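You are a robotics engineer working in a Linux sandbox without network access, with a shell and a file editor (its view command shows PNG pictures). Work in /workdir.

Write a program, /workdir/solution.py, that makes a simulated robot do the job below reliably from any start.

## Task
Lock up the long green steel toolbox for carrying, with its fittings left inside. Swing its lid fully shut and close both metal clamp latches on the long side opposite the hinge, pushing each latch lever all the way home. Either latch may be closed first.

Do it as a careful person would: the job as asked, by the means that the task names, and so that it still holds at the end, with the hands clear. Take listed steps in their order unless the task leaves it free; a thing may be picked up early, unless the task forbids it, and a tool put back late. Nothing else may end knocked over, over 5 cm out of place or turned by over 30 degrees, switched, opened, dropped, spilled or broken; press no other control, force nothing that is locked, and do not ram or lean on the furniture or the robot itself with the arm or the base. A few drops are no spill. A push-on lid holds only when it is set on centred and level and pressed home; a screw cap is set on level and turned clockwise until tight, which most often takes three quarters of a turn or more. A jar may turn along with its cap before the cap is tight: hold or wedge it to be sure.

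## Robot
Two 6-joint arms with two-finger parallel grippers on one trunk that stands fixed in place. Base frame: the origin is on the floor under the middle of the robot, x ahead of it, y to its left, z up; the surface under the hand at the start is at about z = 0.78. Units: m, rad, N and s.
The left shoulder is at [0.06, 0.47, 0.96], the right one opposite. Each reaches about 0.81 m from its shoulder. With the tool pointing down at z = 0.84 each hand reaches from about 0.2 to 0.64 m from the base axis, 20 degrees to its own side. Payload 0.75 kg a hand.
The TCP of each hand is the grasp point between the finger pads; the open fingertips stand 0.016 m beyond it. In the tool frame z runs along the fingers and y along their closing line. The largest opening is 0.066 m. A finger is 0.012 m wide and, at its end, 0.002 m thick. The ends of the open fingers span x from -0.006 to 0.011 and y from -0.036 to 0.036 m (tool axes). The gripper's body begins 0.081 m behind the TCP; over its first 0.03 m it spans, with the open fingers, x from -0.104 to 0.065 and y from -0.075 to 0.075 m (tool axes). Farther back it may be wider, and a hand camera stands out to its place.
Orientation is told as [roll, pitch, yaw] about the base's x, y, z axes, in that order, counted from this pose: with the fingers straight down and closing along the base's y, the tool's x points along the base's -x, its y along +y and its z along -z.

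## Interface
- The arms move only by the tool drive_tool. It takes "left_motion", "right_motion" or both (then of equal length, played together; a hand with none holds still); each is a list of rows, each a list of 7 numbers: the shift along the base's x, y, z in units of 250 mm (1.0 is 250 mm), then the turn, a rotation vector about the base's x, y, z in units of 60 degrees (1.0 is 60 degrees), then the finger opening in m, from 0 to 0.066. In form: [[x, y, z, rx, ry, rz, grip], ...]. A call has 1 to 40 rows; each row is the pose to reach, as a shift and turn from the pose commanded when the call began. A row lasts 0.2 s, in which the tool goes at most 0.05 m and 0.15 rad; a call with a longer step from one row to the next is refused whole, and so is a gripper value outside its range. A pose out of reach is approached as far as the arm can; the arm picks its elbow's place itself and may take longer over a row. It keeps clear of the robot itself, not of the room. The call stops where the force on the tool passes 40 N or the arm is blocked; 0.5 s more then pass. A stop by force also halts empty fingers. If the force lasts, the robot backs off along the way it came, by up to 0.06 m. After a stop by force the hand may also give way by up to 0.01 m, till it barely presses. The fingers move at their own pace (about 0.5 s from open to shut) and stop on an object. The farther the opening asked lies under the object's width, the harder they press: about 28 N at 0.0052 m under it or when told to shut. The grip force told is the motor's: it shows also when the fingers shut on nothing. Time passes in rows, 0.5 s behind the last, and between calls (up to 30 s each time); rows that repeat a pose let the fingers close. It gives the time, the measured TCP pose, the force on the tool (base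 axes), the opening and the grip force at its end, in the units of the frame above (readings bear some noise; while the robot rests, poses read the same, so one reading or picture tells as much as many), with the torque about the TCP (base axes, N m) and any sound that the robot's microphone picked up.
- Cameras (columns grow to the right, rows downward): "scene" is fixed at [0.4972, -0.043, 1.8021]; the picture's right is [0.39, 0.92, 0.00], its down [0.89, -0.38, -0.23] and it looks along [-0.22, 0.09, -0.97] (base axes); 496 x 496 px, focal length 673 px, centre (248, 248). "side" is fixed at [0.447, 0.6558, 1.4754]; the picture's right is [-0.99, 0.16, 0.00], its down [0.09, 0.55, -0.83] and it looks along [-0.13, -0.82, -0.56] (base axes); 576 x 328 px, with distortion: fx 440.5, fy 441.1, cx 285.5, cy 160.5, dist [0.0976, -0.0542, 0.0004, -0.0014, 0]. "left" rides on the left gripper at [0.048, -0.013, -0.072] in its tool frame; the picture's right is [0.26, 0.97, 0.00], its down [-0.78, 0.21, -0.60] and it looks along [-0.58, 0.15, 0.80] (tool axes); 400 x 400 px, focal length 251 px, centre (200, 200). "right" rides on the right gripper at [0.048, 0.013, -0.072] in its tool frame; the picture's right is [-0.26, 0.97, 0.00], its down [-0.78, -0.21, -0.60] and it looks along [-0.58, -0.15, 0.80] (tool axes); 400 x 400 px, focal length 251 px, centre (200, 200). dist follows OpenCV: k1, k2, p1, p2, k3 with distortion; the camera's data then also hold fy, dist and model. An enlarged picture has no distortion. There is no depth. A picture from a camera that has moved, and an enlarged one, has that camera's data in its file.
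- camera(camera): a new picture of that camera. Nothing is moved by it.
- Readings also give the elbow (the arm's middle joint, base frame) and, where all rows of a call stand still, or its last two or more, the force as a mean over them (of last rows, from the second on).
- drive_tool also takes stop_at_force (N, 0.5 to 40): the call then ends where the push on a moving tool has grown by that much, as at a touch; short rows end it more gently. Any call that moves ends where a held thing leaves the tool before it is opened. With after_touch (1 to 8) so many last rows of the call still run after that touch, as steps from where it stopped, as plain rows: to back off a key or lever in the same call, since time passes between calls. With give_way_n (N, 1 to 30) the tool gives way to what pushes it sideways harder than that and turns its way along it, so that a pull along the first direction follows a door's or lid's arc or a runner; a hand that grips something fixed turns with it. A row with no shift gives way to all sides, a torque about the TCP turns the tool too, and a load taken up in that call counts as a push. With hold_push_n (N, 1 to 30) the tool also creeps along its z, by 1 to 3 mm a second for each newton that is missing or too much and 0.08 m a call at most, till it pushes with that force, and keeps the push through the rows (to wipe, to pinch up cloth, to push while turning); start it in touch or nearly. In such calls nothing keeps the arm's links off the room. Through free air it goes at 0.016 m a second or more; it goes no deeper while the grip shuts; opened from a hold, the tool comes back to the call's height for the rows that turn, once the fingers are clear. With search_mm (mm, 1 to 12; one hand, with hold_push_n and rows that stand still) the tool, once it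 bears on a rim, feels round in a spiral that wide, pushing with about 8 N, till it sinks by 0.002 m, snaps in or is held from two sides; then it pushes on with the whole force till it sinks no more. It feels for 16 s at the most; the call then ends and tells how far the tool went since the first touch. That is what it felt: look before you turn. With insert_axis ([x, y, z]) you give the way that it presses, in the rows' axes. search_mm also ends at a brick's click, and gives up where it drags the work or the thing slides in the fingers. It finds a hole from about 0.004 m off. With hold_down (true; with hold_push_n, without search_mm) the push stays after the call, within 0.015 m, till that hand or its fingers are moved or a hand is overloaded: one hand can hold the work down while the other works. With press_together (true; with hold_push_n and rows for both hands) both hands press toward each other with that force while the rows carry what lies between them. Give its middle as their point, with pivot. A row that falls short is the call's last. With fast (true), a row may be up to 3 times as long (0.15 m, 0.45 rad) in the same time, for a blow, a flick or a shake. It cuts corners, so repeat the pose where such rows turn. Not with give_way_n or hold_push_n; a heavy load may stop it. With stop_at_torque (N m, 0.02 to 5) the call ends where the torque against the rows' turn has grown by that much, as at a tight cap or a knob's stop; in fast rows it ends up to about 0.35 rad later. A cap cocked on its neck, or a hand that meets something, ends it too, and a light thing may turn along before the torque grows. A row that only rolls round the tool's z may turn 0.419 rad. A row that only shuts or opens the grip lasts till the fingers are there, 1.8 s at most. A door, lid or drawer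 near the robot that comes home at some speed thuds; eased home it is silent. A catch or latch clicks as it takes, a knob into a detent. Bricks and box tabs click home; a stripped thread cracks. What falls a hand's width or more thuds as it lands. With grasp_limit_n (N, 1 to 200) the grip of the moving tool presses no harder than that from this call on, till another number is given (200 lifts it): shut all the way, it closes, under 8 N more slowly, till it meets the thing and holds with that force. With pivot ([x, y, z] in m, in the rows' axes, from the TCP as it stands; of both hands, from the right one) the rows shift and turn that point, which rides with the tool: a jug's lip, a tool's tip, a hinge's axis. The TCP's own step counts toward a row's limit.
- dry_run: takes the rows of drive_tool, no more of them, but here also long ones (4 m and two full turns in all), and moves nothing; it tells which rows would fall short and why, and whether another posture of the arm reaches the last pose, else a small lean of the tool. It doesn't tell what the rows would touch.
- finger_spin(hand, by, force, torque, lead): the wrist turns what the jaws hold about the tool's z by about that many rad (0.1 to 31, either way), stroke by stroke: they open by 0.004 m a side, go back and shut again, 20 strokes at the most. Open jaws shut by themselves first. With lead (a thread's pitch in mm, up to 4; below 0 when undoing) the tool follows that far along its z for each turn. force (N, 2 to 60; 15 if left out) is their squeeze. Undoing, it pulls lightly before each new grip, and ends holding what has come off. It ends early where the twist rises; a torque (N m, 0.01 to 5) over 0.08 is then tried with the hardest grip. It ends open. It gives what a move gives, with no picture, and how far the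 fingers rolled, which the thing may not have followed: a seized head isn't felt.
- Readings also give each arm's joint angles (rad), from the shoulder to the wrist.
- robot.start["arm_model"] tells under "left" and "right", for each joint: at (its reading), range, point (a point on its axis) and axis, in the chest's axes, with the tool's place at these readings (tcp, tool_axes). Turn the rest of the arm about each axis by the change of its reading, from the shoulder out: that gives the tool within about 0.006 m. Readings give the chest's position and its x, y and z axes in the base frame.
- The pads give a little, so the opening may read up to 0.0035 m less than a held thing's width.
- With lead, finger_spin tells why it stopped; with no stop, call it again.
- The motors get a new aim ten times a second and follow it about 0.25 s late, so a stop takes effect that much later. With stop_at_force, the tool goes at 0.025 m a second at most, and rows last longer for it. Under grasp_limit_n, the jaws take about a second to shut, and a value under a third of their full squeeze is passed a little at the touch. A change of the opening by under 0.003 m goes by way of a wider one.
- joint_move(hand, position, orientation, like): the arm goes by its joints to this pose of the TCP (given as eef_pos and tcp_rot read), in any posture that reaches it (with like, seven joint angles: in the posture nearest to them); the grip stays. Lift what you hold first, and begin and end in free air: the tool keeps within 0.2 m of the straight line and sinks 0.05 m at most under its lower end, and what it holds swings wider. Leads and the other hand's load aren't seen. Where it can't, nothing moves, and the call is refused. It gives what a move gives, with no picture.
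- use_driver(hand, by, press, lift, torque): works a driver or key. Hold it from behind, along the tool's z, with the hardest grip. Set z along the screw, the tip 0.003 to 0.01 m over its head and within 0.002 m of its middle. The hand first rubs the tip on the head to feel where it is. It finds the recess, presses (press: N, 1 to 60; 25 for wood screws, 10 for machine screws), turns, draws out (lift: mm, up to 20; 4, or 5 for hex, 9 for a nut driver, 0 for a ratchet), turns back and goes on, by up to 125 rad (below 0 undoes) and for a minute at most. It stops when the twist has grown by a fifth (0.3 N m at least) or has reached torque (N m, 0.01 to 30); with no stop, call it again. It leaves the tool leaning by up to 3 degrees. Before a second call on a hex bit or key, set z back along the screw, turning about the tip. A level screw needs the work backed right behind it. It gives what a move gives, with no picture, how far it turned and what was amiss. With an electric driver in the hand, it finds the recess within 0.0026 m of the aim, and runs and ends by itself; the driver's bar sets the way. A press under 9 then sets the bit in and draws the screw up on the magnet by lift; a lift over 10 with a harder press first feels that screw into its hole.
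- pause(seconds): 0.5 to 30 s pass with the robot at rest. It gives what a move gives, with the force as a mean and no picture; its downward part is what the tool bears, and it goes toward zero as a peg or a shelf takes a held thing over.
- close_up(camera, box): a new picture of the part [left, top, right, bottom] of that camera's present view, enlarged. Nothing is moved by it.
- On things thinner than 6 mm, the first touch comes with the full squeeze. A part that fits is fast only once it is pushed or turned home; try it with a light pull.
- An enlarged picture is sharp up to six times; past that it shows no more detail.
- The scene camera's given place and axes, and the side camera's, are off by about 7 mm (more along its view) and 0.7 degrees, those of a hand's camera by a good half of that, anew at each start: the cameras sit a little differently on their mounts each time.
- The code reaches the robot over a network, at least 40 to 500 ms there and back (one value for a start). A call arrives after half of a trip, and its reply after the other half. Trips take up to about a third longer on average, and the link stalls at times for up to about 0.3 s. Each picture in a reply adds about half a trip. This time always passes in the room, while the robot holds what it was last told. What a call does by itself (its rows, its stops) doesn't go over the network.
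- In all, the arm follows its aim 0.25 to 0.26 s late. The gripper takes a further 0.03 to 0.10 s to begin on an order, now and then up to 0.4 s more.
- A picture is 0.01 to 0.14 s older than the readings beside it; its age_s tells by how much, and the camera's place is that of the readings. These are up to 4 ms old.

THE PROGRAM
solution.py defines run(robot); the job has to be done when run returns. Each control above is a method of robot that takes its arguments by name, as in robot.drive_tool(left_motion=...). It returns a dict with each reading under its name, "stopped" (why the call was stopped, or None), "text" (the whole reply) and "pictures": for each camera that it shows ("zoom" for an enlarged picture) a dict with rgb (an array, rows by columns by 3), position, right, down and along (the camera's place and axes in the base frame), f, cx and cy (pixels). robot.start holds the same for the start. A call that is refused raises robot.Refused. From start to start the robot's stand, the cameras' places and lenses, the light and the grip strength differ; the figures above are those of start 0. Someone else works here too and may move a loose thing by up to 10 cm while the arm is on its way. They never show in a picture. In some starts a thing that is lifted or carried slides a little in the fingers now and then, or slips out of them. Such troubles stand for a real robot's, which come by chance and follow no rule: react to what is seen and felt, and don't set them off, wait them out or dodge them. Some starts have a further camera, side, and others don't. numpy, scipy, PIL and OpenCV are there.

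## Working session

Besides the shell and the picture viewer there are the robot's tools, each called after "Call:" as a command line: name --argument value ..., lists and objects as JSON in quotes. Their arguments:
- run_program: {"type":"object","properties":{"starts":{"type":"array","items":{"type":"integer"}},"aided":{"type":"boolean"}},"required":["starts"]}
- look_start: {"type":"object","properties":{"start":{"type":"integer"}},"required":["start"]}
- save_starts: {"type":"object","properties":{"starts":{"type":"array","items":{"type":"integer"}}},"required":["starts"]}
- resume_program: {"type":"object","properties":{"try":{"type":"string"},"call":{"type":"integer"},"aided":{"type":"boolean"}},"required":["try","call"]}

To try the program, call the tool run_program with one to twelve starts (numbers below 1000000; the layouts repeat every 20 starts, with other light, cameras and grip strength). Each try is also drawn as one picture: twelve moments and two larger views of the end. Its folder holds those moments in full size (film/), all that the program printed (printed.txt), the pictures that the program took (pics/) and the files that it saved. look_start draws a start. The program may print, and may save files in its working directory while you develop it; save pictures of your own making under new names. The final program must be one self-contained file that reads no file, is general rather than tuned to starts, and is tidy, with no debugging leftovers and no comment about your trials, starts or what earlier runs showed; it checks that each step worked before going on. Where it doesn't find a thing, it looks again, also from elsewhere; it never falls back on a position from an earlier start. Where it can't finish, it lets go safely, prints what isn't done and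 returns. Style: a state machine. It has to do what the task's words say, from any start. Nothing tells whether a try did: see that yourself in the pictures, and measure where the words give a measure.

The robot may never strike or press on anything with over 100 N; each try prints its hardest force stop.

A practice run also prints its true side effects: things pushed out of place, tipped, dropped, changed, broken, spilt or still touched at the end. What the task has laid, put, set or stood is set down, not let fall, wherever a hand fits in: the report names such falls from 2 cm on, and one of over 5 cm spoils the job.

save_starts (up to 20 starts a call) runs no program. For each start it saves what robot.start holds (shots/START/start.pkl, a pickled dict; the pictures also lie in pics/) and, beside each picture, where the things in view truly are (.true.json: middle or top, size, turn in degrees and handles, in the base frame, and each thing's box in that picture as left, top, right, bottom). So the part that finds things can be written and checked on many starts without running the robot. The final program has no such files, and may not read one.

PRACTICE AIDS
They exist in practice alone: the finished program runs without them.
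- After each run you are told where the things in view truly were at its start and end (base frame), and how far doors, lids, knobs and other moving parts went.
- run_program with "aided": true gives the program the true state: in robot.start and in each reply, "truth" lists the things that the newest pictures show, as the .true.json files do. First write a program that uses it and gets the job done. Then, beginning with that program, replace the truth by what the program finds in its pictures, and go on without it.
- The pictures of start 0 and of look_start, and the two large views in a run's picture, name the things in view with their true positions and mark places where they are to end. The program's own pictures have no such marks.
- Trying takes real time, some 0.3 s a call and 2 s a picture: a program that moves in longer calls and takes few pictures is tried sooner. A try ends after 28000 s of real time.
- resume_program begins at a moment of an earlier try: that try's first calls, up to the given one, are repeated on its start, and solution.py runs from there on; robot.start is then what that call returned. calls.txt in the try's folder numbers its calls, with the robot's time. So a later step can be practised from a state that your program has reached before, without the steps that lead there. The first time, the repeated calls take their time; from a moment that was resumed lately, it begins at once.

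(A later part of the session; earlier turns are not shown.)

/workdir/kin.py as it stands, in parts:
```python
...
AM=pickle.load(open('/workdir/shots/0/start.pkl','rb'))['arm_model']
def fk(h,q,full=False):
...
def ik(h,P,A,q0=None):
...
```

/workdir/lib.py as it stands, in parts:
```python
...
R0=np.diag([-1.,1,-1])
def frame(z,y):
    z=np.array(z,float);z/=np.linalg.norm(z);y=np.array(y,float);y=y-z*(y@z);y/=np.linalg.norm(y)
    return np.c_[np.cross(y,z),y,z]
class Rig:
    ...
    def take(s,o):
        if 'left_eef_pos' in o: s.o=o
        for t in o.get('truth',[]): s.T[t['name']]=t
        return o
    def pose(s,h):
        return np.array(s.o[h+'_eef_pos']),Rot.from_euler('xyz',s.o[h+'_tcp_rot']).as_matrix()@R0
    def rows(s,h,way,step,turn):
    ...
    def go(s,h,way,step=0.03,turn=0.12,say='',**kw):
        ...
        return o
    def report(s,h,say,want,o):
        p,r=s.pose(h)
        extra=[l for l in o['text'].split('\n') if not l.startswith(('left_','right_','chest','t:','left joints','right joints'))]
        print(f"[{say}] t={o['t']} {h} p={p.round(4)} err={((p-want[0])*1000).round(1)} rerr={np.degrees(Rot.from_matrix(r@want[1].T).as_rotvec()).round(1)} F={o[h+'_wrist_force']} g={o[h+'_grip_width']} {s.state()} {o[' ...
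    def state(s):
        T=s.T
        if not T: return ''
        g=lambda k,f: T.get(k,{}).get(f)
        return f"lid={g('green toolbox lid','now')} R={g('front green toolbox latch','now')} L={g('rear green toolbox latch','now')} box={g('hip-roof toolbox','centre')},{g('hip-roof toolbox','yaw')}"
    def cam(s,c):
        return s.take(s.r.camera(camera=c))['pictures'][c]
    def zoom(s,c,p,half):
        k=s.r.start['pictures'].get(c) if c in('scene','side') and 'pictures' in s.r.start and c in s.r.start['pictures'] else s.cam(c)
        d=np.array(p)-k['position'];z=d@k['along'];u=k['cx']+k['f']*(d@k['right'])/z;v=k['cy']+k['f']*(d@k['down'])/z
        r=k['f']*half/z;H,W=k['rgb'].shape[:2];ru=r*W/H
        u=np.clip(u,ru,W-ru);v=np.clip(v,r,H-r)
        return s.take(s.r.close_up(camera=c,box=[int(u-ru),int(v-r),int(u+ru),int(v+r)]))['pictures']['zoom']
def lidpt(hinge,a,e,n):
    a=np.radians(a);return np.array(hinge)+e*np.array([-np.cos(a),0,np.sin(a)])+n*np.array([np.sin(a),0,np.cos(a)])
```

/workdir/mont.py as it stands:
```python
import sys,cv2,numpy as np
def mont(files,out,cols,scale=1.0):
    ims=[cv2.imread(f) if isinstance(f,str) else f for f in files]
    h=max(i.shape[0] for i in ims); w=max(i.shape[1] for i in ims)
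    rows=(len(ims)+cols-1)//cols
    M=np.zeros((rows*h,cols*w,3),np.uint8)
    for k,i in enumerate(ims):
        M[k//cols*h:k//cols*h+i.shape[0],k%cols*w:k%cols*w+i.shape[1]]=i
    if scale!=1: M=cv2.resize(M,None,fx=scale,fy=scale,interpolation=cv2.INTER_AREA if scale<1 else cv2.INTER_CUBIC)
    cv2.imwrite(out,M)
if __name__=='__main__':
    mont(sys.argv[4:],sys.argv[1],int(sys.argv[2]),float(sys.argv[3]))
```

```bash
cd /workdir; cut -c1-330 runs/004_start2/printed.txt | head -38; cat > t.py <<'E'
from kin import *
import kin
np.set_printoptions(suppress=True,linewidth=170,precision=3)
am,log=pickle.load(open('runs/004_start2/log.pkl','rb'));kin.AM.update(am)
pq=None
for h,P,A,q,(p,r),F,T in log[:34]:
    q=np.array(q);qc,e=ik(h,P,A,q);pf,rf=fk(h,q)
    i=[0,1,3,4,5,6]
    print(q[i].round(2),'dq',np.sign((qc-pq).round(3))[i].astype(int) if pq is not None else '','err',((q-qc)[i]*1000).round(0),'fk',((pf-p)*1000).round(1));pq=qc
E
python3 t.py
```

```text
[] t=2.0 right p=[ 0.2826 -0.2974  1.14  ] err=[2.6 2.6 0. ] rerr=[-0.   0.7  0.1] F=[9.6, 7.7, 8.8] g=0.0659   
[] t=4.4 left p=[0.4212 0.2602 1.0956] err=[ 1.2  0.2 -4.4] rerr=[ 0.3  1.8 -0.5] F=[14.1, -5.9, 7.2] g=0.0002   
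[] t=6.3 left p=[0.545  0.2622 1.0486] err=[-5.   2.2 -1.4] rerr=[ 0.3  1.3 -0.9] F=[-16.0, 0.7, -2.6] g=0.0002   
[a115] t=8.7 left p=[0.5866 0.2721 0.9737] err=[-5.2  2.1 -1.6] rerr=[ 0.1  1.3 -1. ] F=[-18.2, 0.8, 0.9] g=0.0002   
[a100] t=9.9 left p=[0.5686 0.2729 0.9771] err=[  0.8   2.9 -13.4] rerr=[-0.1  2.3 -1. ] F=[18.0, -1.2, -3.7] g=0.0002   
[a85] t=11.1 left p=[0.5412 0.2729 0.9875] err=[  0.5   2.9 -11.5] rerr=[-0.1  2.4 -1.2] F=[18.5, 0.0, -3.2] g=0.0002   
[a70] t=12.2 left p=[0.5129 0.2721 0.9906] err=[ 0.5  2.1 -9.6] rerr=[-0.1  2.2 -1.1] F=[16.5, 0.2, -3.1] g=0.0002   
[a55] t=13.4 left p=[0.4856 0.2724 0.9868] err=[ 0.9  2.4 -7.3] rerr=[-0.1  2.  -1.1] F=[16.3, 0.3, -3.7] g=0.0002   
[a40] t=14.6 left p=[0.4599 0.2727 0.9755] err=[ 0.3  2.7 -5.4] rerr=[-0.1  1.9 -1.1] F=[15.4, 0.1, -4.6] g=0.0002   
[a25] t=15.8 left p=[0.4386 0.273  0.9579] err=[-0.1  3.  -3.9] rerr=[ 0.   1.8 -1. ] F=[15.2, 0.0, -4.9] g=0.0002   
[a10] t=16.9 left p=[0.4237 0.2733 0.9447] err=[0.2 3.3 6.9] rerr=[ 0.   0.2 -0.8] F=[5.5, -0.1, 4.9] g=0.0002   
[a20] t=17.9 left p=[0.4259 0.2716 0.9472] err=[-7.   1.6 -7. ] rerr=[-0.2  2.3 -1.1] F=[-4.1, 1.0, -9.2] g=0.0002   
[a50] t=19.7 left p=[0.4707 0.2717 0.9922] err=[-5.3  1.7  1.8] rerr=[-0.2  0.9 -1.1] F=[-14.3, 0.1, 0.1] g=0.0002   
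[a80] t=21.4 left p=[0.5258 0.2715 1.    ] err=[-5.5  1.5 -0.3] rerr=[-0.1  1.  -0.9] F=[-15.6, -0.5, -0.6] g=0.0002   
[a110] t=23.2 left p=[0.5798 0.2716 0.9805] err=[-4.4  1.6 -0.6] rerr=[-0.1  1.  -1. ] F=[-18.4, 0.2, 0.0] g=0.0002   
[] t=25.0 left p=[0.4222 0.2622 1.0481] err=[ 2.2  2.2 -1.9] rerr=[-0.2  1.4 -1.1] F=[14.2, -0.1, -1.0] g=0.0002   
[] t=26.9 left p=[0.3627 0.1879 1.0146] err=[62.7 87.9 34.6] rerr=[  2.  -17.6 -28.4] F=[2.8, -0.8, 0.1] g=0.0002   ["left hand out of reach, approached as far as the arm can: row 5 (row 5: the arm can't take that pose from this posture; short by 0.007 m and 0.035 rad)"]
[0 0.02] t=28.2 left p=[0.379  0.1885 1.0185] err=[59.  88.5 38.5] rerr=[  2.  -18.3 -28.5] F=[-10.8, 6.6, -0.7] g=0.0002   
[0 0.01] t=29.1 left p=[0.3741 0.1859 1.0151] err=[64.1 85.9 35.1] rerr=[  2.  -17.7 -28.3] F=[11.2, -7.0, 1.2] g=0.0002   
[0 0] t=30.1 left p=[0.3641 0.1862 1.0136] err=[64.1 86.2 33.6] rerr=[  2.1 -17.4 -28.2] F=[12.3, -9.5, 1.6] g=0.0002   
[0 -0.02] t=31.4 left p=[0.3448 0.1861 1.0153] err=[64.8 86.1 35.3] rerr=[  2.  -17.9 -28. ] F=[10.9, -8.9, -0.1] g=0.0002   
[0 -0.01] t=32.4 left p=[0.3484 0.1885 1.0174] err=[58.4 88.5 37.4] rerr=[  2.3 -18.3 -28.4] F=[-10.1, 8.2, -3.4] g=0.0002   
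[0 0] t=33.3 left p=[0.3586 0.1885 1.0185] err=[58.6 88.5 38.5] rerr=[  2.1 -18.4 -28.5] F=[-10.4, 8.1, -3.0] g=0.0002   
[1 0.02] t=34.5 left p=[0.3639 0.2043 1.0158] err=[63.9 84.3 35.8] rerr=[  2.2 -18.1 -28.5] F=[10.0, -10.7, -1.1] g=0.0002   
[1 0.01] t=35.5 left p=[0.3598 0.1999 1.016 ] err=[59.8 89.9 36. ] rerr=[  1.9 -17.9 -28.3] F=[-5.9, 6.3, -1.2] g=0.0002   
[1 0] t=36.2 left p=[0.3591 0.1909 1.0169] err=[59.1 90.9 36.9] rerr=[  1.8 -17.9 -28.1] F=[-8.9, 8.5, -0.4] g=0.0002   
[1 -0.02] t=37.4 left p=[0.3603 0.1718 1.0169] err=[60.3 91.8 36.9] rerr=[  1.8 -17.9 -28. ] F=[-8.8, 9.4, -2.0] g=0.0002   
[1 -0.01] t=38.4 left p=[0.3624 0.175  1.0154] err=[62.4 85.  35.4] rerr=[  2.4 -18.  -28.4] F=[7.7, -9.5, 2.5] g=0.0002   
[1 0] t=39.2 left p=[0.3634 0.1843 1.0147] err=[63.4 84.3 34.7] rerr=[  2.4 -18.  -28.4] F=[10.1, -11.2, -1.7] g=0.0002   
[2 0.02] t=40.4 left p=[0.3608 0.1875 1.0265] err=[60.8 87.5 26.5] rerr=[  2.6 -17.2 -28.6] F=[-2.1, -1.3, -10.6] g=0.0002   
[2 0.01] t=41.4 left p=[0.3623 0.1859 1.03  ] err=[62.3 85.9 40. ] rerr=[  1.9 -18.2 -28.5] F=[5.2, -5.8, 5.4] g=0.0002   
[2 0] t=42.4 left p=[0.3618 0.1863 1.0249] err=[61.8 86.3 44.9] rerr=[  1.7 -19.  -28.4] F=[2.9, -0.5, 6.3] g=0.0002   
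[2 -0.02] t=43.5 left p=[0.3622 0.1862 1.006 ] err=[62.2 86.2 46. ] rerr=[  2.2 -18.7 -28. ] F=[4.2, 2.1, 4.4] g=0.0002   
[2 -0.01] t=44.5 left p=[0.3616 0.1871 1.0037] err=[61.6 87.1 33.7] rerr=[  2.  -18.  -28.3] F=[0.8, -4.8, -2.3] g=0.0002   
[2 0] t=45.5 left p=[0.3608 0.1882 1.0067] err=[60.8 88.2 26.7] rerr=[  2.3 -17.  -28.2] F=[-2.6, -2.5, -7.7] g=0.0002   
[] t=46.3 left p=[0.3616 0.1877 1.0089] err=[ 61.6 137.7  48.9] rerr=[ -7.2  -9.5 -41.8] F=[-3.5, 1.8, -8.1] g=0.0002   ["left hand out of reach, approached as far as the arm can: row 1 (row 1: the arm can't take that pose from this posture; short by 0.016 m and 0.087 rad)"]
[0 0.02] t=47.5 left p=[0.3791 0.187  1.0173] err=[ 59.1 137.   57.3] rerr=[ -7.2 -10.5 -41.9] F=[-11.5, 5.6, -2.3] g=0.0002   
[0 0.01] t=48.4 left p=[0.3744 0.1845 1.014 ] err=[ 64.4 134.5  54. ] rerr=[ -7.3  -9.8 -41.8] F=[10.7, -7.0, 3.1] g=0.0002   
[ 0.4  -0.11  1.68  0.3   1.12 -0.48] dq  err [ -8.  23. -17.  13.  30. -10.] fk [-0.1 -0.3 -0.5]
[ 0.12  0.22  1.72  1.31  0.88 -1.92] dq [-1  1  1  1 -1 -1] err [ -8.  -4.   1. -29.  28.  27.] fk [ 0.3  0.3 -0.2]
[ 0.08  0.44  1.65  1.43  0.89 -2.12] dq [-1  1 -1  1  1 -1] err [ -7.  -3.   4. -27.  25.  24.] fk [ 0.  -0.2 -0.2]
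[ 0.09  0.39  1.72  1.43  0.89 -2.12] dq [ 1 -1  1  1 -1 -1] err [-11.  34. -17. -26.  29.  25.] fk [-0.4 -0.6  0.2]
[ 0.09  0.3   1.83  1.45  0.88 -2.14] dq [ 1 -1  1  1 -1 -1] err [-14.  32. -17. -31.  33.  30.] fk [0.2 0.4 0.1]
[ 0.1   0.22  1.95  1.48  0.87 -2.18] dq [ 1 -1  1  1 -1 -1] err [-12.  31. -16. -33.  30.  29.] fk [-0.1  0.  -0.9]
[ 0.1   0.15  2.06  1.52  0.86 -2.25] dq [ 1 -1  1  1 -1 -1] err [-15.  27. -20. -40.  33.  36.] fk [0.2 0.2 0. ]
[ 0.11  0.1   2.18  1.59  0.86 -2.34] dq [ 1 -1  1  1 -1 -1] err [-17.  22. -17. -44.  29.  39.] fk [ 0.2  0.3 -0.2]
[ 0.12  0.09  2.27  1.67  0.85 -2.46] dq [ 1 -1  1  1  1 -1] err [-17.  16. -17. -52.  24.  46.] fk [ 0.3 -0.2  0.2]
[ 0.13  0.09  2.35  1.77  0.86 -2.6 ] dq [ 1  1  1  1  1 -1] err [-18. -16. -13. -57.  13.  49.] fk [-0.1  0.1 -0.4]
[ 0.13  0.09  2.33  1.72  0.86 -2.51] dq [-1 -1 -1 -1 -1  1] err [-13.   9.   8. -43.  26.  36.] fk [-0.3  0.1 -0. ]
[ 0.11  0.09  2.12  1.55  0.86 -2.28] dq [-1  1 -1 -1 -1  1] err [-11.  -9.   3. -34.  26.  28.] fk [-0.1  0.1 -0.4]
[ 0.1   0.23  1.89  1.46  0.87 -2.16] dq [-1  1 -1 -1  1  1] err [ -8.  -7.   5. -24.  24.  20.] fk [0.1 0.  0.2]
[ 0.09  0.41  1.68  1.43  0.88 -2.12] dq [-1  1 -1 -1  1  1] err [ -7.  -3.   2. -22.  24.  19.] fk [ 0.1 -0.1  0.2]
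[ 0.16 -0.15  2.19  1.41  0.83 -2.03] dq [ 1 -1  1 -1 -1  1] err [-21.  22. -23. -29.  40.  25.] fk [0.8 0.6 0.2]
[ 0.72 -0.26  2.32  0.58  0.11 -0.54] dq [ 1  1 -1  1 -1  1] err [ -487.  -262.   285. -1715.   784.   949.] fk [-0.2 -0.2  0.5]
[ 0.68 -0.22  2.28  0.81  0.13 -0.8 ] dq [-1  1 -1  1  1 -1] err [ -473.  -252.   276. -1507.   771.   750.] fk [-0.4 -0.  -0.3]
[ 0.7  -0.22  2.28  0.7   0.12 -0.66] dq [ 1 -1  1 -1 -1  1] err [ -480.  -240.   268. -1611.   776.   854.] fk [-0.5 -0.3 -0.3]
[ 0.73 -0.24  2.31  0.52  0.1  -0.48] dq [ 1 -1  1 -1 -1  1] err [ -484.  -251.   278. -1772.   781.  1009.] fk [ 0.2 -0.  -0.2]
[ 0.78 -0.3   2.35  0.01  0.09  0.06] dq [ 1 -1  1 -1  1  1] err [ -483.  -284.   298.   878.  -623. -1652.] fk [-0.3 -0.2  0.3]
[ 0.77 -0.3   2.35  0.16  0.09 -0.11] dq [-1  1 -1  1 -1 -1] err [ -472.  -294.   305.  1019.  -601. -1792.] fk [-0.2  0.  -0.3]
[ 0.74 -0.27  2.33  0.44  0.1  -0.4 ] dq [-1  1 -1  1 -1 -1] err [ -475.  -279.   294. -1858.   776.  1091.] fk [ 0.4  0.1 -0.4]
[ 0.67 -0.29  2.35  0.81  0.13 -0.8 ] dq [-1 -1  1 -1  1 -1] err [ -515.  -241.   248. -1479.   786.   692.] fk [-0.  -0.1  0.2]
[ 0.7  -0.29  2.35  0.72  0.12 -0.69] dq [ 1  1 -1  1 -1  1] err [ -504.  -270.   282. -1578.   785.   802.] fk [ 0.2 -0.2  0.3]
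[ 0.72 -0.27  2.33  0.55  0.1  -0.5 ] dq [ 1  1 -1  1 -1  1] err [ -486.  -281.   299. -1746.   781.   984.] fk [0.4 0.1 0.1]
[ 0.78 -0.23  2.28  0.05  0.09  0.03] dq [ 1  1 -1 -1  1  1] err [ -450.  -291.   325.   887.  -615. -1629.] fk [ 0.2 -0.2  0.1]
[ 0.77 -0.23  2.29  0.18  0.09 -0.12] dq [-1 -1  1 -1 -1  0] err [ -454.  -262.   292.  1018.  -600. -1777.] fk [-0.  -0.2  0.1]
[ 0.74 -0.24  2.31  0.45  0.09 -0.41] dq [-1 -1  1  1 -1 -1] err [ -473.  -251.   278. -1849.   771.  1080.] fk [-0.2 -0.2 -0.5]
[ 0.73 -0.28  2.28  0.29  0.16 -0.25] dq [-1 -1 -1 -1  1  1] err [ -478.  -257.   293.  1078.  -560. -1827.] fk [-0.1  0.3  0.1]
[ 0.73 -0.28  2.29  0.35  0.14 -0.3 ] dq [ 0  1  1 -1 -1  1] err [ -478.  -270.   274.  1162.  -560. -1918.] fk [0.3 0.1 0.4]
[ 0.73 -0.27  2.31  0.49  0.1  -0.45] dq [ 1  1  1  1 -1 -1] err [ -479.  -279.   278. -1804.   783.  1037.] fk [-0.2 -0.  -0.5]
[ 0.74 -0.24  2.34  0.83  0.04 -0.78] dq [ 0  1  1 -1  1  1] err [ -472.  -276.   274. -1400.   679.   616.] fk [ 0.5 -0.2  0.7]
[ 0.73 -0.23  2.34  0.9   0.06 -0.85] dq [ 0 -1 -1  1 -1 -1] err [ -479.  -257.   293. -1367.   715.   592.] fk [ 0.3 -0.1  0.1]
[ 0.73 -0.24  2.33  0.56  0.09 -0.52] dq [ 0 -1 -1  1 -1 -1] err [ -480.  -251.   297. -1731.   769.   970.] fk [ 0.1 -0.5  0.6]
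```

```bash
cd /workdir; python3 - <<'E'
s=open('lib.py').read()
s=s.replace("    def report(s,","""    def both(s,ways,step=0.03,turn=0.12,say='',**kw):
        pts={h:s.rows(h,w,step,turn) for h,w in ways.items()}
        n=max(len(p) for p in pts.values())
        for p in pts.values(): p+=[p[-1]]*(n-len(p))
        for k in range(0,n,40):
            arg={}
            for h,p in pts.items():
                p0,r0=s.cmd[h]
                arg[h+'_motion']=[[float(v) for v in [*((P-p0)/.25),*(Rot.from_matrix(A@r0.T).as_rotvec()/np.radians(60)),g]] for P,A,g in p[k:k+40]]
            o=s.take(s.r.drive_tool(**arg,**kw))
            for h,p in pts.items(): s.cmd[h]=s.pose(h) if o['stopped'] else p[k:k+40][-1][:2]
            if o['stopped']: break
        for h,p in pts.items(): s.report(h,say,p[-1][:2],o)
        return o
    def report(s,""")
open('lib.py','w').write(s)
E
cat > exp.py <<'E'
def run(robot):
    g=Rig(robot)
    H=np.array(g.T['green toolbox lid']['pivot']); y0=H[1]
    S={'left':1,'right':-1}
    A={h:frame((.45,-.8*s,-.4),(s,0,0)) for h,s in S.items()}
    def L(h,a,dy): return lidpt(H+[0,S[h]*(.187+dy),0],a,.105,.028)-.016*A[h][:,2]
    g.both({h:[([.42,y0+s*.26,1.12],frame((.4,-.5*s,-1),(s,1,0)),0),(L(h,115,.03)+[0,0,.06],A[h],0),(L(h,115,.03),A[h],0)] for h,s in S.items()},say='beside')
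    g.cam('scene');g.cam('left');g.cam('right')
    for dy in (.01,.005,0,-.005,-.01,-.015):
        g.both({h:[(L(h,115,dy),A[h],0)] for h in S},step=.005,say=f'dy {dy}')
    g.zoom('scene',(.55,y0,.95),.25)
    a0=115
    for a in (100,85,70,55,40,25,10,0,-5):
        g.both({h:[(L(h,b,dy),A[h],0) for b in np.linspace(a0,a,5)[1:]] for h in S},step=.01,say=f'a {a}');a0=a
        g.cam('scene')
    g.both({h:[(L(h,a,.03),A[h],0),(L(h,a,.03)+[0,0,.1],A[h],0)] for h in S},step=.01,say=f'off')
    g.zoom('side',(.45,y0,.92),.15)
    g.zoom('scene',(.45,y0,.92),.22)
E
cat lib.py exp.py > solution.py
```

```text
(no output)
```

Call:
run_program --starts '[3]' --aided true

```text
start 3: the program ran to its end; ended at 30 s after 32 calls; force stops 0; side effects: none; picture: runs/005_start3/film.png
truly, at the start (base frame, m): green toolbox lid middle [0.586, 0.05, 0.942], turned to 115.0 degrees (shut 0.0, open 115.0); front green toolbox latch middle [0.356, -0.025, 0.87], turned to 110.0 degrees (shut 0.0, open 110.0); rear green toolbox latch middle [0.356, 0.135, 0.87], turned to 110.0 degrees (shut 0.0, open 110.0); compression nut middle [0.429, -0.04, 0.792], turned 19.0 degrees; hip-roof toolbox middle [0.45, 0.05, 0.836], turned 0.0 degrees; thread tape spool middle [0.432, 0.125, 0.791], turned -1.0 degrees; compression nut middle [0.47, -0.09, 0.792], turned -1.0 degrees; toilet flapper middle [0.45, 0.19, 0.799], turned -1.0 degrees; compression nut middle [0.47, 0.01, 0.792], turned 39.0 degrees; thread tape spool middle [0.468, 0.07, 0.791], turned -1.0 degrees
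truly, at the end (base frame, m): green toolbox lid middle [0.439, 0.048, 0.929], turned to -0.0 degrees (shut 0.0, open 115.0); front green toolbox latch middle [0.349, -0.03, 0.87], turned to 110.0 degrees (shut 0.0, open 110.0); rear green toolbox latch middle [0.344, 0.13, 0.87], turned to 110.0 degrees (shut 0.0, open 110.0); toilet flapper middle [0.435, 0.188, 0.799], turned 1.0 degrees; compression nut middle [0.464, -0.091, 0.792], turned 1.0 degrees; green toolbox handle middle [0.469, 0.049, 0.956], turned to 180.0 degrees (shut 0.0, open 180.0); compression nut middle [0.422, -0.043, 0.792], turned 21.0 degrees; thread tape spool middle [0.419, 0.123, 0.791], turned 1.0 degrees; compression nut middle [0.461, 0.009, 0.792], turned 41.0 degrees; hip-roof toolbox middle [0.44, 0.048, 0.836], turned 2.0 degrees; thread tape spool middle [0.457, 0.069, 0.791], turned 1.0 degrees; inner red case latch middle [0.642, 0.425, 0.864], turned to 0.0 degrees (shut 0.0, open 110.0); bit case latch middle [0.592, -0.411, 0.825], turned to -0.0 degrees (shut 0.0, open 100.0); grinding point middle [0.763, -0.28, 0.813], turned -84.0 degrees; bit case lid middle [0.714, -0.397, 0.835], turned to -0.0 degrees (shut 0.0, open 100.0); grinding point middle [0.765, -0.298, 0.813], turned -84.0 degrees
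truly, parts that move: green toolbox lid turns from 0 (shut) to 115 (open) degrees: 115 at the start, -0 to 115 on the way, -0 at the end; front green toolbox latch turns from 0 (shut) to 110 (open) degrees: 110 at the start, 110 to 110 on the way, 110 at the end; rear green toolbox latch turns from 0 (shut) to 110 (open) degrees: 110 at the start, 110 to 110 on the way, 110 at the end; inner red case latch turns from 0 (shut) to 110 (open) degrees: 0 at the start, 0 to 0 on the way, 0 at the end; carton bottom flap turns from -100 (shut) to 30 (open) degrees: 0.1 at the start, 0.1 to 0.1 on the way, 0.1 at the end; carton end flap turns from -70 (shut) to 40 (open) degrees: -0.1 at the start, -0.1 to -0.1 on the way, -0.1 at the end; bit case latch turns from 0 (shut) to 100 (open) degrees: -0 at the start, -0 to -0 on the way, -0 at the end; carton top flap turns from -60 (shut) to 65 (open) degrees: 0 at the start, 0 to 0 on the way, 0 at the end
 R=110.0 L=110.0 box=[0.445, 0.049, 0.836],0.0  
[a 55] t=18.2 left p=[0.4912 0.2589 0.9954] err=[13.7 24.1 -5.1] rerr=[0.  1.6 2.3] F=[16.6, 15.5, -0.8] g=0.0 lid=65.8 R=110.0 L=110.0 box=[0.445, 0.049, 0.836],1.0  
[a 55] t=18.2 right p=[ 0.4911 -0.1567  0.9969] err=[ 13.6 -21.9  -3.6] rerr=[-0.5  1.5 -1.3] F=[11.6, -12.5, 1.8] g=0.0001 lid=65.8 R=110.0 L=110.0 box=[0.445, 0.049, 0.836],1.0  
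[a 40] t=19.8 left p=[0.4668 0.2587 0.9851] err=[14.4 23.9 -2.2] rerr=[0.1 1.3 2.5] F=[13.5, 19.4, 0.4] g=0.0 lid=50.5 R=110.0 L=110.0 box=[0.446, 0.049, 0.836],1.0  
[a 40] t=19.8 right p=[ 0.4665 -0.157   0.9863] err=[ 14.1 -22.2  -1. ] rerr=[-0.4  1.2 -1.6] F=[9.4, -15.7, 2.6] g=0.0001 lid=50.5 R=110.0 L=110.0 box=[0.446, 0.049, 0.836],1.0  
[a 25] t=21.4 left p=[0.4431 0.2578 0.9645] err=[11.6 23.  -3.6] rerr=[0.6 1.3 2.2] F=[6.5, 21.6, 1.3] g=0.0 lid=31.5 R=110.0 L=110.0 box=[0.448, 0.048, 0.836],1.0  
[a 25] t=21.4 right p=[ 0.4461 -0.1581  0.9656] err=[ 14.6 -23.3  -2.5] rerr=[-0.9  1.5 -2. ] F=[8.9, -17.1, 0.0] g=0.0001 lid=31.5 R=110.0 L=110.0 box=[0.448, 0.048, 0.836],1.0  
[a 10] t=23.0 left p=[0.4281 0.2572 0.9462] err=[11.8 22.4  2. ] rerr=[0.7 0.7 2.5] F=[3.2, 18.3, 4.0] g=0.0 lid=18.7 R=110.0 L=110.0 box=[0.448, 0.048, 0.836],2.0  
[a 10] t=23.0 right p=[ 0.4318 -0.1589  0.9471] err=[ 15.5 -24.1   2.9] rerr=[-0.9  1.  -2.4] F=[3.3, -17.5, 6.5] g=0.0001 lid=18.7 R=110.0 L=110.0 box=[0.448, 0.048, 0.836],2.0  
[a 0] t=24.6 left p=[0.4209 0.2573 0.9281] err=[11.1 22.5  1.7] rerr=[0.8 0.9 2.4] F=[1.6, 21.1, 5.2] g=0.0 lid=7.3 R=110.0 L=110.0 box=[0.448, 0.048, 0.836],2.0  
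[a 0] t=24.6 right p=[ 0.4244 -0.1594  0.9287] err=[ 14.6 -24.6   2.3] rerr=[-0.9  1.2 -2.4] F=[2.7, -19.4, 6.5] g=0.0001 lid=7.3 R=110.0 L=110.0 box=[0.448, 0.048, 0.836],2.0  
[a -5] t=26.3 left p=[0.4184 0.2573 0.9176] err=[10.6 22.5  0.5] rerr=[0.9 1.  2.5] F=[0.8, 23.5, 6.5] g=0.0 lid=1.1 R=110.0 L=110.0 box=[0.448, 0.048, 0.836],2.0  
[a -5] t=26.3 right p=[ 0.4219 -0.1597  0.9181] err=[ 14.1 -24.9   1. ] rerr=[-1.   1.4 -2.5] F=[3.1, -20.9, 6.5] g=0.0001 lid=1.1 R=110.0 L=110.0 box=[0.448, 0.048, 0.836],2.0  
[off] t=30.1 left p=[0.4048 0.2823 1.0091] err=[-3.   2.5 -8. ] rerr=[-0.2  2.4 -1.1] F=[1.4, -0.9, -7.9] g=0.0 lid=-0.0 R=110.0 L=110.0 box=[0.44, 0.048, 0.836],2.0  ['heard: thud']
[off] t=30.1 right p=[ 0.4043 -0.1827  1.0064] err=[ -3.5  -2.9 -10.7] rerr=[-0.5  2.7  1.4] F=[1.1, -0.3, -10.8] g=0.0001 lid=-0.0 R=110.0 L=110.0 box=[0.44, 0.048, 0.836],2.0  ['heard: thud']
```

```bash
cd /workdir; cut -c1-200 runs/005_start3/printed.txt | head -20; python3 mont.py v/a.png 3 1 $(ls runs/005_start3/pics/*.png | sed -n '6,8p;12p;18,19p')
```

```text
[beside] t=4.4 left p=[0.5831 0.2809 0.9873] err=[-1.5  1.1  5.6] rerr=[-0.3  0.5 -1.6] F=[2.1, -0.3, 4.6] g=0.0 lid=115.0 R=110.0 L=110.0 box=[0.45, 0.05, 0.836],0.0  
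[beside] t=4.4 right p=[ 0.5816 -0.1798  0.9908] err=[-3.  -0.   9.1] rerr=[0.2 0.5 1.7] F=[4.4, 0.2, 6.2] g=0.0001 lid=115.0 R=110.0 L=110.0 box=[0.45, 0.05, 0.836],0.0  
[dy 0.01] t=6.6 left p=[0.582  0.264  0.9837] err=[-2.6  4.2  2. ] rerr=[-0.   0.7 -1.2] F=[-7.2, 2.2, 3.6] g=0.0 lid=115.0 R=110.0 L=110.0 box=[0.45, 0.05, 0.836],0.0  
[dy 0.01] t=6.6 right p=[ 0.5807 -0.1649  0.9831] err=[-3.9 -5.1  1.4] rerr=[0.1 1.3 1.3] F=[-17.8, -7.0, 0.6] g=0.0001 lid=115.0 R=110.0 L=110.0 box=[0.45, 0.05, 0.836],0.0  
[dy 0.005] t=7.6 left p=[0.5825 0.2601 0.9819] err=[-2.1  5.3  0.2] rerr=[-0.1  0.8 -1. ] F=[-9.3, 3.4, 3.4] g=0.0 lid=115.0 R=110.0 L=110.0 box=[0.45, 0.05, 0.836],0.0  
[dy 0.005] t=7.6 right p=[ 0.5806 -0.1603  0.9825] err=[-4.  -5.5  0.8] rerr=[-0.2  1.2  1.3] F=[-17.5, -7.7, 1.4] g=0.0001 lid=115.0 R=110.0 L=110.0 box=[0.45, 0.05, 0.836],0.0  
[dy 0] t=8.6 left p=[0.5836 0.2601 0.9814] err=[-1.  10.3 -0.3] rerr=[ 0.1  0.9 -0.6] F=[-13.4, 7.3, 2.4] g=0.0 lid=115.0 R=110.0 L=110.0 box=[0.45, 0.05, 0.836],0.0  
[dy 0] t=8.6 right p=[ 0.5818 -0.156   0.9836] err=[-2.8 -6.2  1.9] rerr=[0.1 1.3 1.2] F=[-18.0, -9.4, 1.0] g=0.0001 lid=115.0 R=110.0 L=110.0 box=[0.45, 0.05, 0.836],0.0  
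[dy -0.005] t=9.7 left p=[0.586  0.2599 0.9804] err=[ 1.4 15.1 -1.3] rerr=[0.2 1.  0. ] F=[-17.3, 10.5, 1.9] g=0.0 lid=115.0 R=110.0 L=110.0 box=[0.45, 0.05, 0.836],0.0  
[dy -0.005] t=9.7 right p=[ 0.5845 -0.1562  0.9826] err=[ -0.1 -11.4   0.9] rerr=[-0.1  1.3  0.5] F=[-17.6, -11.4, 0.8] g=0.0001 lid=115.0 R=110.0 L=110.0 box=[0.45, 0.05, 0.836],0.0  
[dy -0.01] t=10.7 left p=[0.5882 0.2601 0.9798] err=[ 3.6 20.3 -1.9] rerr=[0.3 1.  0.7] F=[-14.0, 13.3, 1.7] g=0.0 lid=115.0 R=110.0 L=110.0 box=[0.45, 0.05, 0.836],0.0  
[dy -0.01] t=10.7 right p=[ 0.5866 -0.1559  0.9818] err=[  2.  -16.1   0.1] rerr=[-0.2  1.3  0.1] F=[-19.8, -16.2, 1.4] g=0.0001 lid=115.0 R=110.0 L=110.0 box=[0.45, 0.05, 0.836],0.0  
[dy -0.015] t=11.7 left p=[0.5902 0.2599 0.9791] err=[ 5.6 25.1 -2.6] rerr=[0.5 1.  1.2] F=[-11.7, 14.4, 2.5] g=0.0 lid=115.0 R=110.0 L=110.0 box=[0.45, 0.05, 0.836],0.0  
[dy -0.015] t=11.7 right p=[ 0.5889 -0.1559  0.9813] err=[  4.3 -21.1  -0.4] rerr=[-0.3  1.3 -0.4] F=[-20.8, -18.1, 1.6] g=0.0001 lid=115.0 R=110.0 L=110.0 box=[0.45, 0.05, 0.836],0.0  
[a 100] t=13.3 left p=[0.5732 0.2597 0.9829] err=[ 12.6  24.9 -14. ] rerr=[0.3 2.  1.8] F=[20.5, 10.6, -3.4] g=0.0 lid=113.2 R=110.0 L=110.0 box=[0.446, 0.049, 0.836],0.0  
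[a 100] t=13.3 right p=[ 0.5737 -0.156   0.9838] err=[ 13.1 -21.2 -13.1] rerr=[-0.5  2.2 -1.1] F=[21.4, -2.7, -1.2] g=0.0001 lid=113.2 R=110.0 L=110.0 box=[0.446, 0.049, 0.836],0.0  
[a 85] t=14.9 left p=[0.5467 0.2593 0.9941] err=[ 13.1  24.5 -11.3] rerr=[0.1 2.  2. ] F=[18.8, 12.9, -1.2] g=0.0 lid=97.7 R=110.0 L=110.0 box=[0.445, 0.049, 0.836],0.0  
[a 85] t=14.9 right p=[ 0.5475 -0.1562  0.9954] err=[ 13.9 -21.4 -10. ] rerr=[-0.4  2.  -1.1] F=[18.3, -4.6, 0.1] g=0.0001 lid=97.7 R=110.0 L=110.0 box=[0.445, 0.049, 0.836],0.0  
[a 70] t=16.6 left p=[0.5186 0.2591 0.9988] err=[13.4 24.3 -7.8] rerr=[0.  1.7 2.2] F=[18.6, 12.6, -0.3] g=0.0 lid=81.5 R=110.0 L=110.0 box=[0.445, 0.049, 0.836],0.0  
[a 70] t=16.6 right p=[ 0.5189 -0.1563  1.0003] err=[ 13.7 -21.5  -6.3] rerr=[-0.6  1.7 -1.2] F=[14.7, -8.8, 0.6] g=0.0001 lid=81.5 R=110.0 L=110.0 box=[0.445, 0.049, 0.836],0.0  
```

View /workdir/v/a.png

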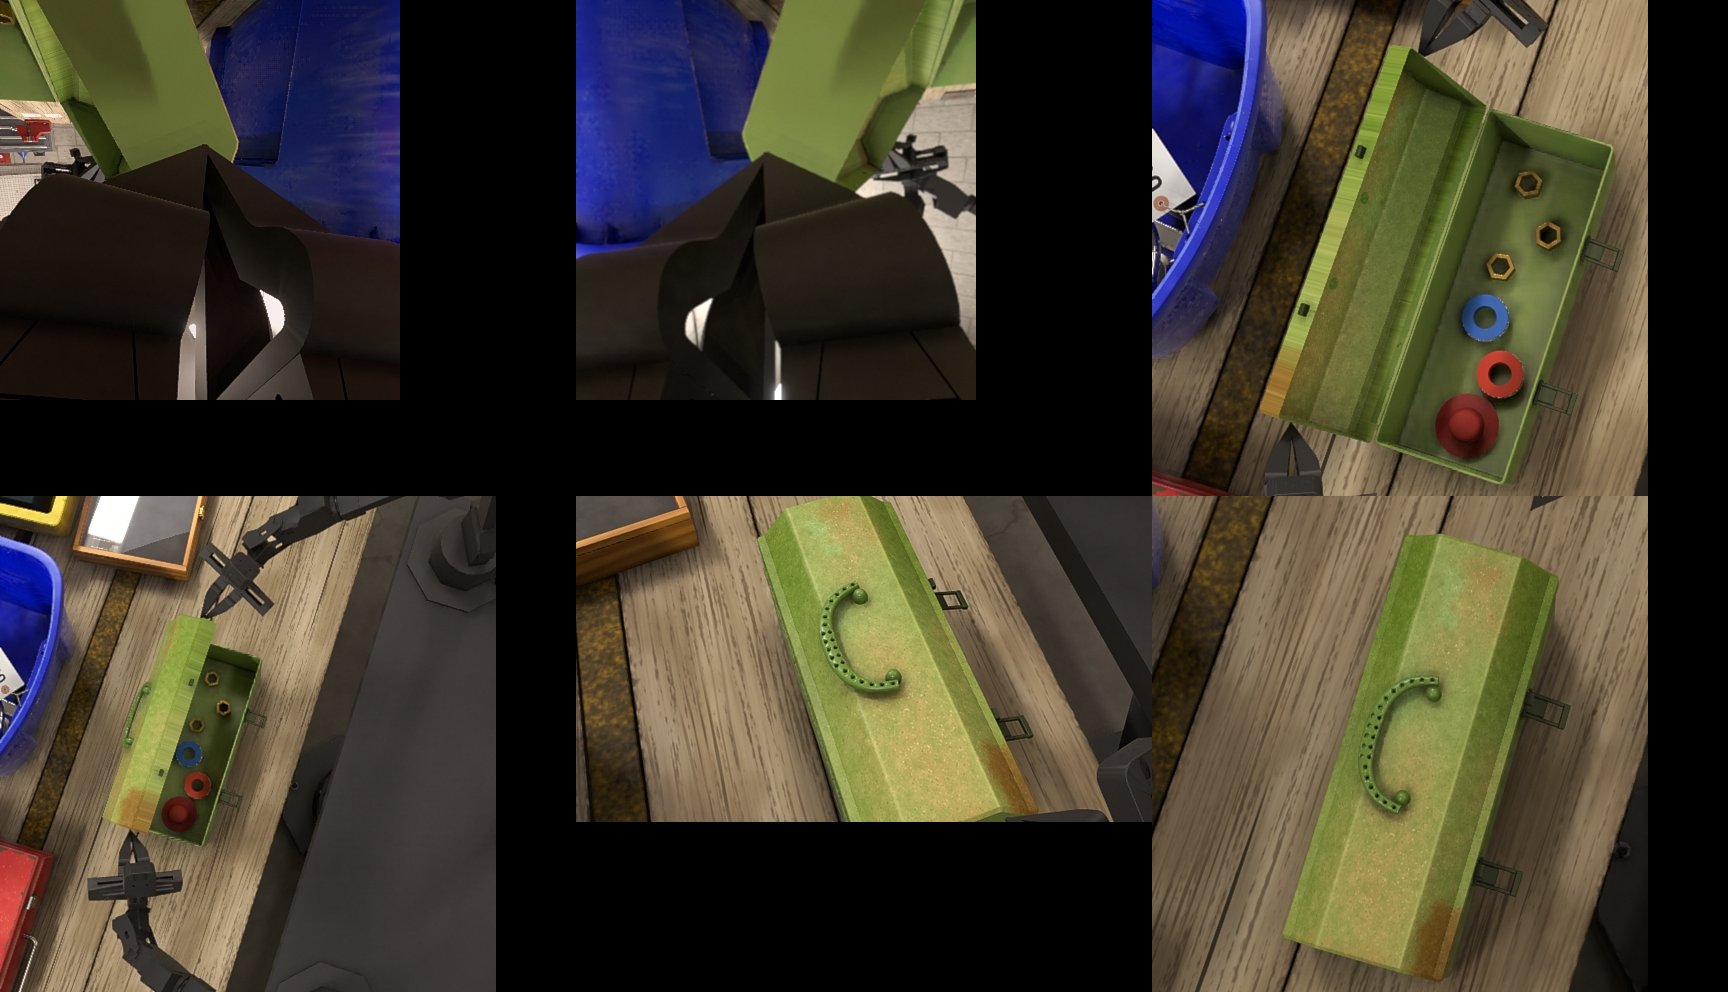

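```bash
cd /workdir; cat >> lib.py <<'E'
def servo(g,h,P,A,grip,n=2,say='',**kw):
    g.go(h,[(P,A,grip)],say=say,**kw)
    for k in range(n):
        p,r=g.pose(h)
        if np.linalg.norm(p-P)<.0015: break
        g.go(h,[(g.cmd[h][0]+(P-p),A,grip)],say=say+' fix',**kw)
E
cat > exp.py <<'E'
def run(robot):
    g=Rig(robot); g.cam('scene'); h='left'
    t=g.T['rear green toolbox latch']; H=np.array(t['pivot']); ey=-np.array(t['axis']); ex=np.cross(ey,[0,0,1]); ez=np.array([0,0,1.])
    def K(a,r,n=0):
        a=np.radians(a); return H+r*(-np.sin(a)*ex+np.cos(a)*ez)+n*(-np.cos(a)*ex-np.sin(a)*ez)
    A=frame(.82*ex-.57*ez,ey)
    g.go(h,[([.36,.22,1.1],R0,.066),([.28,.135,1.05],frame(.4*ex-ez,ey),.066),([.26,.135,.97],A,.066)],say='front')
    print(g.o['left_joint angles']);g.cam(h)
    servo(g,h,K(110,.03)-.06*A[:,2],A,.066,say='near');g.cam(h)
    print(g.o['left_joint angles'])
    servo(g,h,K(110,.03)-.006*A[:,2],A,.045,say='at',step=.01);g.cam(h);g.zoom('side',H,.07)
    a0=110
    for a in (80,50,25):
        g.go(h,[(*g.cmd[h],0)],grasp_limit_n=5,say='pinch');g.cam(h)
        for b in np.arange(a0-10,a-1,-10):
            servo(g,h,K(b,.03)-.006*A[:,2],A,0,n=1,say=f'a {b}',step=.01);g.cam(h)
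        g.zoom('side',H,.07)
        g.go(h,[(*g.cmd[h],.045)],say='free');g.cam(h);print(g.state())
        a0=a
E
cat lib.py exp.py > solution.py
```

```text
(no output)
```

Call:
resume_program --try "005_start3" --call 32 --aided true

```text
start 3: the program ran to its end; ended at 73 s after 54 calls; force stops 0; side effects: none; picture: runs/006_start3/film.png
truly, at the start (base frame, m): green toolbox lid middle [0.586, 0.05, 0.942], turned to 115.0 degrees (shut 0.0, open 115.0); front green toolbox latch middle [0.356, -0.025, 0.87], turned to 110.0 degrees (shut 0.0, open 110.0); rear green toolbox latch middle [0.356, 0.135, 0.87], turned to 110.0 degrees (shut 0.0, open 110.0); compression nut middle [0.429, -0.04, 0.792], turned 19.0 degrees; hip-roof toolbox middle [0.45, 0.05, 0.836], turned 0.0 degrees; thread tape spool middle [0.432, 0.125, 0.791], turned -1.0 degrees; compression nut middle [0.47, -0.09, 0.792], turned -1.0 degrees; toilet flapper middle [0.45, 0.19, 0.799], turned -1.0 degrees; compression nut middle [0.47, 0.01, 0.792], turned 39.0 degrees; thread tape spool middle [0.468, 0.07, 0.791], turned -1.0 degrees
truly, at the end (base frame, m): green toolbox lid middle [0.44, 0.044, 0.929], turned to -0.0 degrees (shut 0.0, open 115.0); front green toolbox latch middle [0.351, -0.035, 0.87], turned to 110.0 degrees (shut 0.0, open 110.0); rear green toolbox latch middle [0.352, 0.125, 0.892], turned to 28.1 degrees (shut 0.0, open 110.0); green toolbox handle middle [0.47, 0.044, 0.956], turned to 180.0 degrees (shut 0.0, open 180.0); hip-roof toolbox middle [0.441, 0.044, 0.836], turned 3.0 degrees; bit case latch middle [0.592, -0.411, 0.825], turned to -0.0 degrees (shut 0.0, open 100.0); grinding point middle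 [0.763, -0.28, 0.813], turned -84.0 degrees; bit case lid middle [0.714, -0.397, 0.835], turned to -0.0 degrees (shut 0.0, open 100.0); grinding point middle [0.765, -0.298, 0.813], turned -84.0 degrees; inner red case latch middle [0.642, 0.425, 0.864], turned to 0.0 degrees (shut 0.0, open 110.0); grinding point middle [0.767, -0.316, 0.813], turned -84.0 degrees; tag string middle [0.771, 0.079, 0.977]; grinding point middle [0.769, -0.334, 0.813], turned -84.0 degrees; wooden bit case middle [0.71, -0.398, 0.804], turned -84.0 degrees
truly, parts that move: green toolbox lid turns from 0 (shut) to 115 (open) degrees: 115 at the start, -0 to 115 on the way, -0 at the end; front green toolbox latch turns from 0 (shut) to 110 (open) degrees: 110 at the start, 110 to 110 on the way, 110 at the end; rear green toolbox latch turns from 0 (shut) to 110 (open) degrees: 110 at the start, 28.1 to 110 on the way, 28.1 at the end; inner red case latch turns from 0 (shut) to 110 (open) degrees: 0 at the start, 0 to 0 on the way, 0 at the end; carton bottom flap turns from -100 (shut) to 30 (open) degrees: 0.1 at the start, 0.1 to 0.1 on the way, 0.1 at the end; carton end flap turns from -70 (shut) to 40 (open) degrees: -0.1 at the start, -0.1 to -0.1 on the way, -0.1 at the end; bit case latch turns from 0 (shut) to 100 (open) degrees: -0 at the start, -0 to -0 on the way, -0 at the end; carton top flap turns from -60 (shut) to 65 (open) degrees: 0 at the start, 0 to 0 on the way, 0 at the end
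err=[ 0.2  3.4 -0.8] rerr=[ 3.9 -0.3  0.1] F=[2.6, -8.8, -2.1] g=0.024 lid=-0.0 R=110.0 L=69.4 box=[0.441, 0.044, 0.836],3.0  
[a 70] t=57.8 left p=[0.3272 0.1306 0.8884] err=[-0.7  1.6 -1.3] rerr=[ 3.6 -0.4  0.1] F=[2.3, -12.5, -7.7] g=0.0239 lid=-0.0 R=110.0 L=64.7 box=[0.441, 0.044, 0.836],3.0  
[a 70 fix] t=58.6 left p=[0.3273 0.1306 0.8885] err=[-1.3  3.2 -2.5] rerr=[ 3.9 -0.3 -0.1] F=[0.7, -5.6, -8.4] g=0.0239 lid=-0.0 R=110.0 L=64.5 box=[0.441, 0.044, 0.836],3.0  
[a 60] t=59.6 left p=[0.3285 0.1306 0.8917] err=[-1.6  1.5 -2.7] rerr=[ 3.7 -0.3 -0.3] F=[0.2, -9.5, -10.4] g=0.0239 lid=-0.0 R=110.0 L=58.2 box=[0.441, 0.044, 0.836],3.0  
[a 60 fix] t=60.4 left p=[0.3287 0.1306 0.8922] err=[-3.   3.1 -4.9] rerr=[ 4.2 -0.2 -0.6] F=[-0.9, -3.6, -11.9] g=0.0239 lid=-0.0 R=110.0 L=57.1 box=[0.441, 0.044, 0.836],3.0  
[a 50] t=61.4 left p=[0.3296 0.1305 0.8934] err=[-3.5  1.3 -5.3] rerr=[ 4.3 -0.2 -0.7] F=[-0.8, -4.3, -11.7] g=0.024 lid=-0.0 R=110.0 L=53.6 box=[0.441, 0.044, 0.836],3.0  
[a 50 fix] t=62.4 left p=[0.3332 0.1303 0.8974] err=[-3.4  2.5 -6.6] rerr=[ 4.1  0.1 -0.4] F=[-0.7, 0.5, -10.4] g=0.0245 lid=-0.0 R=110.0 L=43.7 box=[0.441, 0.044, 0.836],3.0  
[free] t=63.9 left p=[0.3346 0.1302 0.8993] err=[-2.   2.4 -4.7] rerr=[ 4.1 -0.1 -0.3] F=[1.5, -5.6, -8.7] g=0.0455 lid=-0.0 R=110.0 L=40.7 box=[0.441, 0.044, 0.836],3.0  
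lid=-0.0 R=110.0 L=40.7 box=[0.441, 0.044, 0.836],3.0
[pinch] t=67.2 left p=[0.3353 0.1303 0.9013] err=[-1.3  2.5 -2.7] rerr=[ 4.  -0.3 -0.2] F=[1.3, -6.9, -2.3] g=0.0245 lid=-0.0 R=110.0 L=40.5 box=[0.441, 0.044, 0.836],3.0  
[a 40] t=68.2 left p=[0.3355 0.1303 0.9014] err=[-1.3  1.  -1. ] rerr=[ 3.7 -0.3 -0. ] F=[1.3, -12.1, 0.6] g=0.0245 lid=-0.0 R=110.0 L=40.4 box=[0.441, 0.044, 0.836],3.0  
[a 40 fix] t=69.0 left p=[0.3358 0.1303 0.9015] err=[-2.3  2.1 -1.9] rerr=[ 3.6 -0.3 -0. ] F=[-1.2, -6.4, 0.0] g=0.0245 lid=-0.0 R=110.0 L=39.9 box=[0.441, 0.044, 0.836],3.0  
[a 30] t=70.0 left p=[0.3379 0.1302 0.9026] err=[-3.2  0.8 -2.8] rerr=[ 3.7 -0.2 -0.4] F=[-2.6, -5.3, -0.4] g=0.0245 lid=-0.0 R=110.0 L=35.8 box=[0.441, 0.044, 0.836],3.0  
[a 30 fix] t=70.9 left p=[0.3411 0.1301 0.9042] err=[-3.1  1.5 -4. ] rerr=[ 3.9 -0.2 -0.4] F=[-2.5, -1.7, -8.9] g=0.0249 lid=-0.0 R=110.0 L=29.1 box=[0.441, 0.044, 0.836],3.0  
[free] t=72.6 left p=[0.3434 0.1308 0.9062] err=[-0.8  2.2 -2. ] rerr=[ 4.  -0.3 -0.2] F=[-0.7, 2.6, -7.9] g=0.0446 lid=-0.0 R=110.0 L=28.1 box=[0.441, 0.044, 0.836],3.0  
lid=-0.0 R=110.0 L=28.1 box=[0.441, 0.044, 0.836],3.0
```

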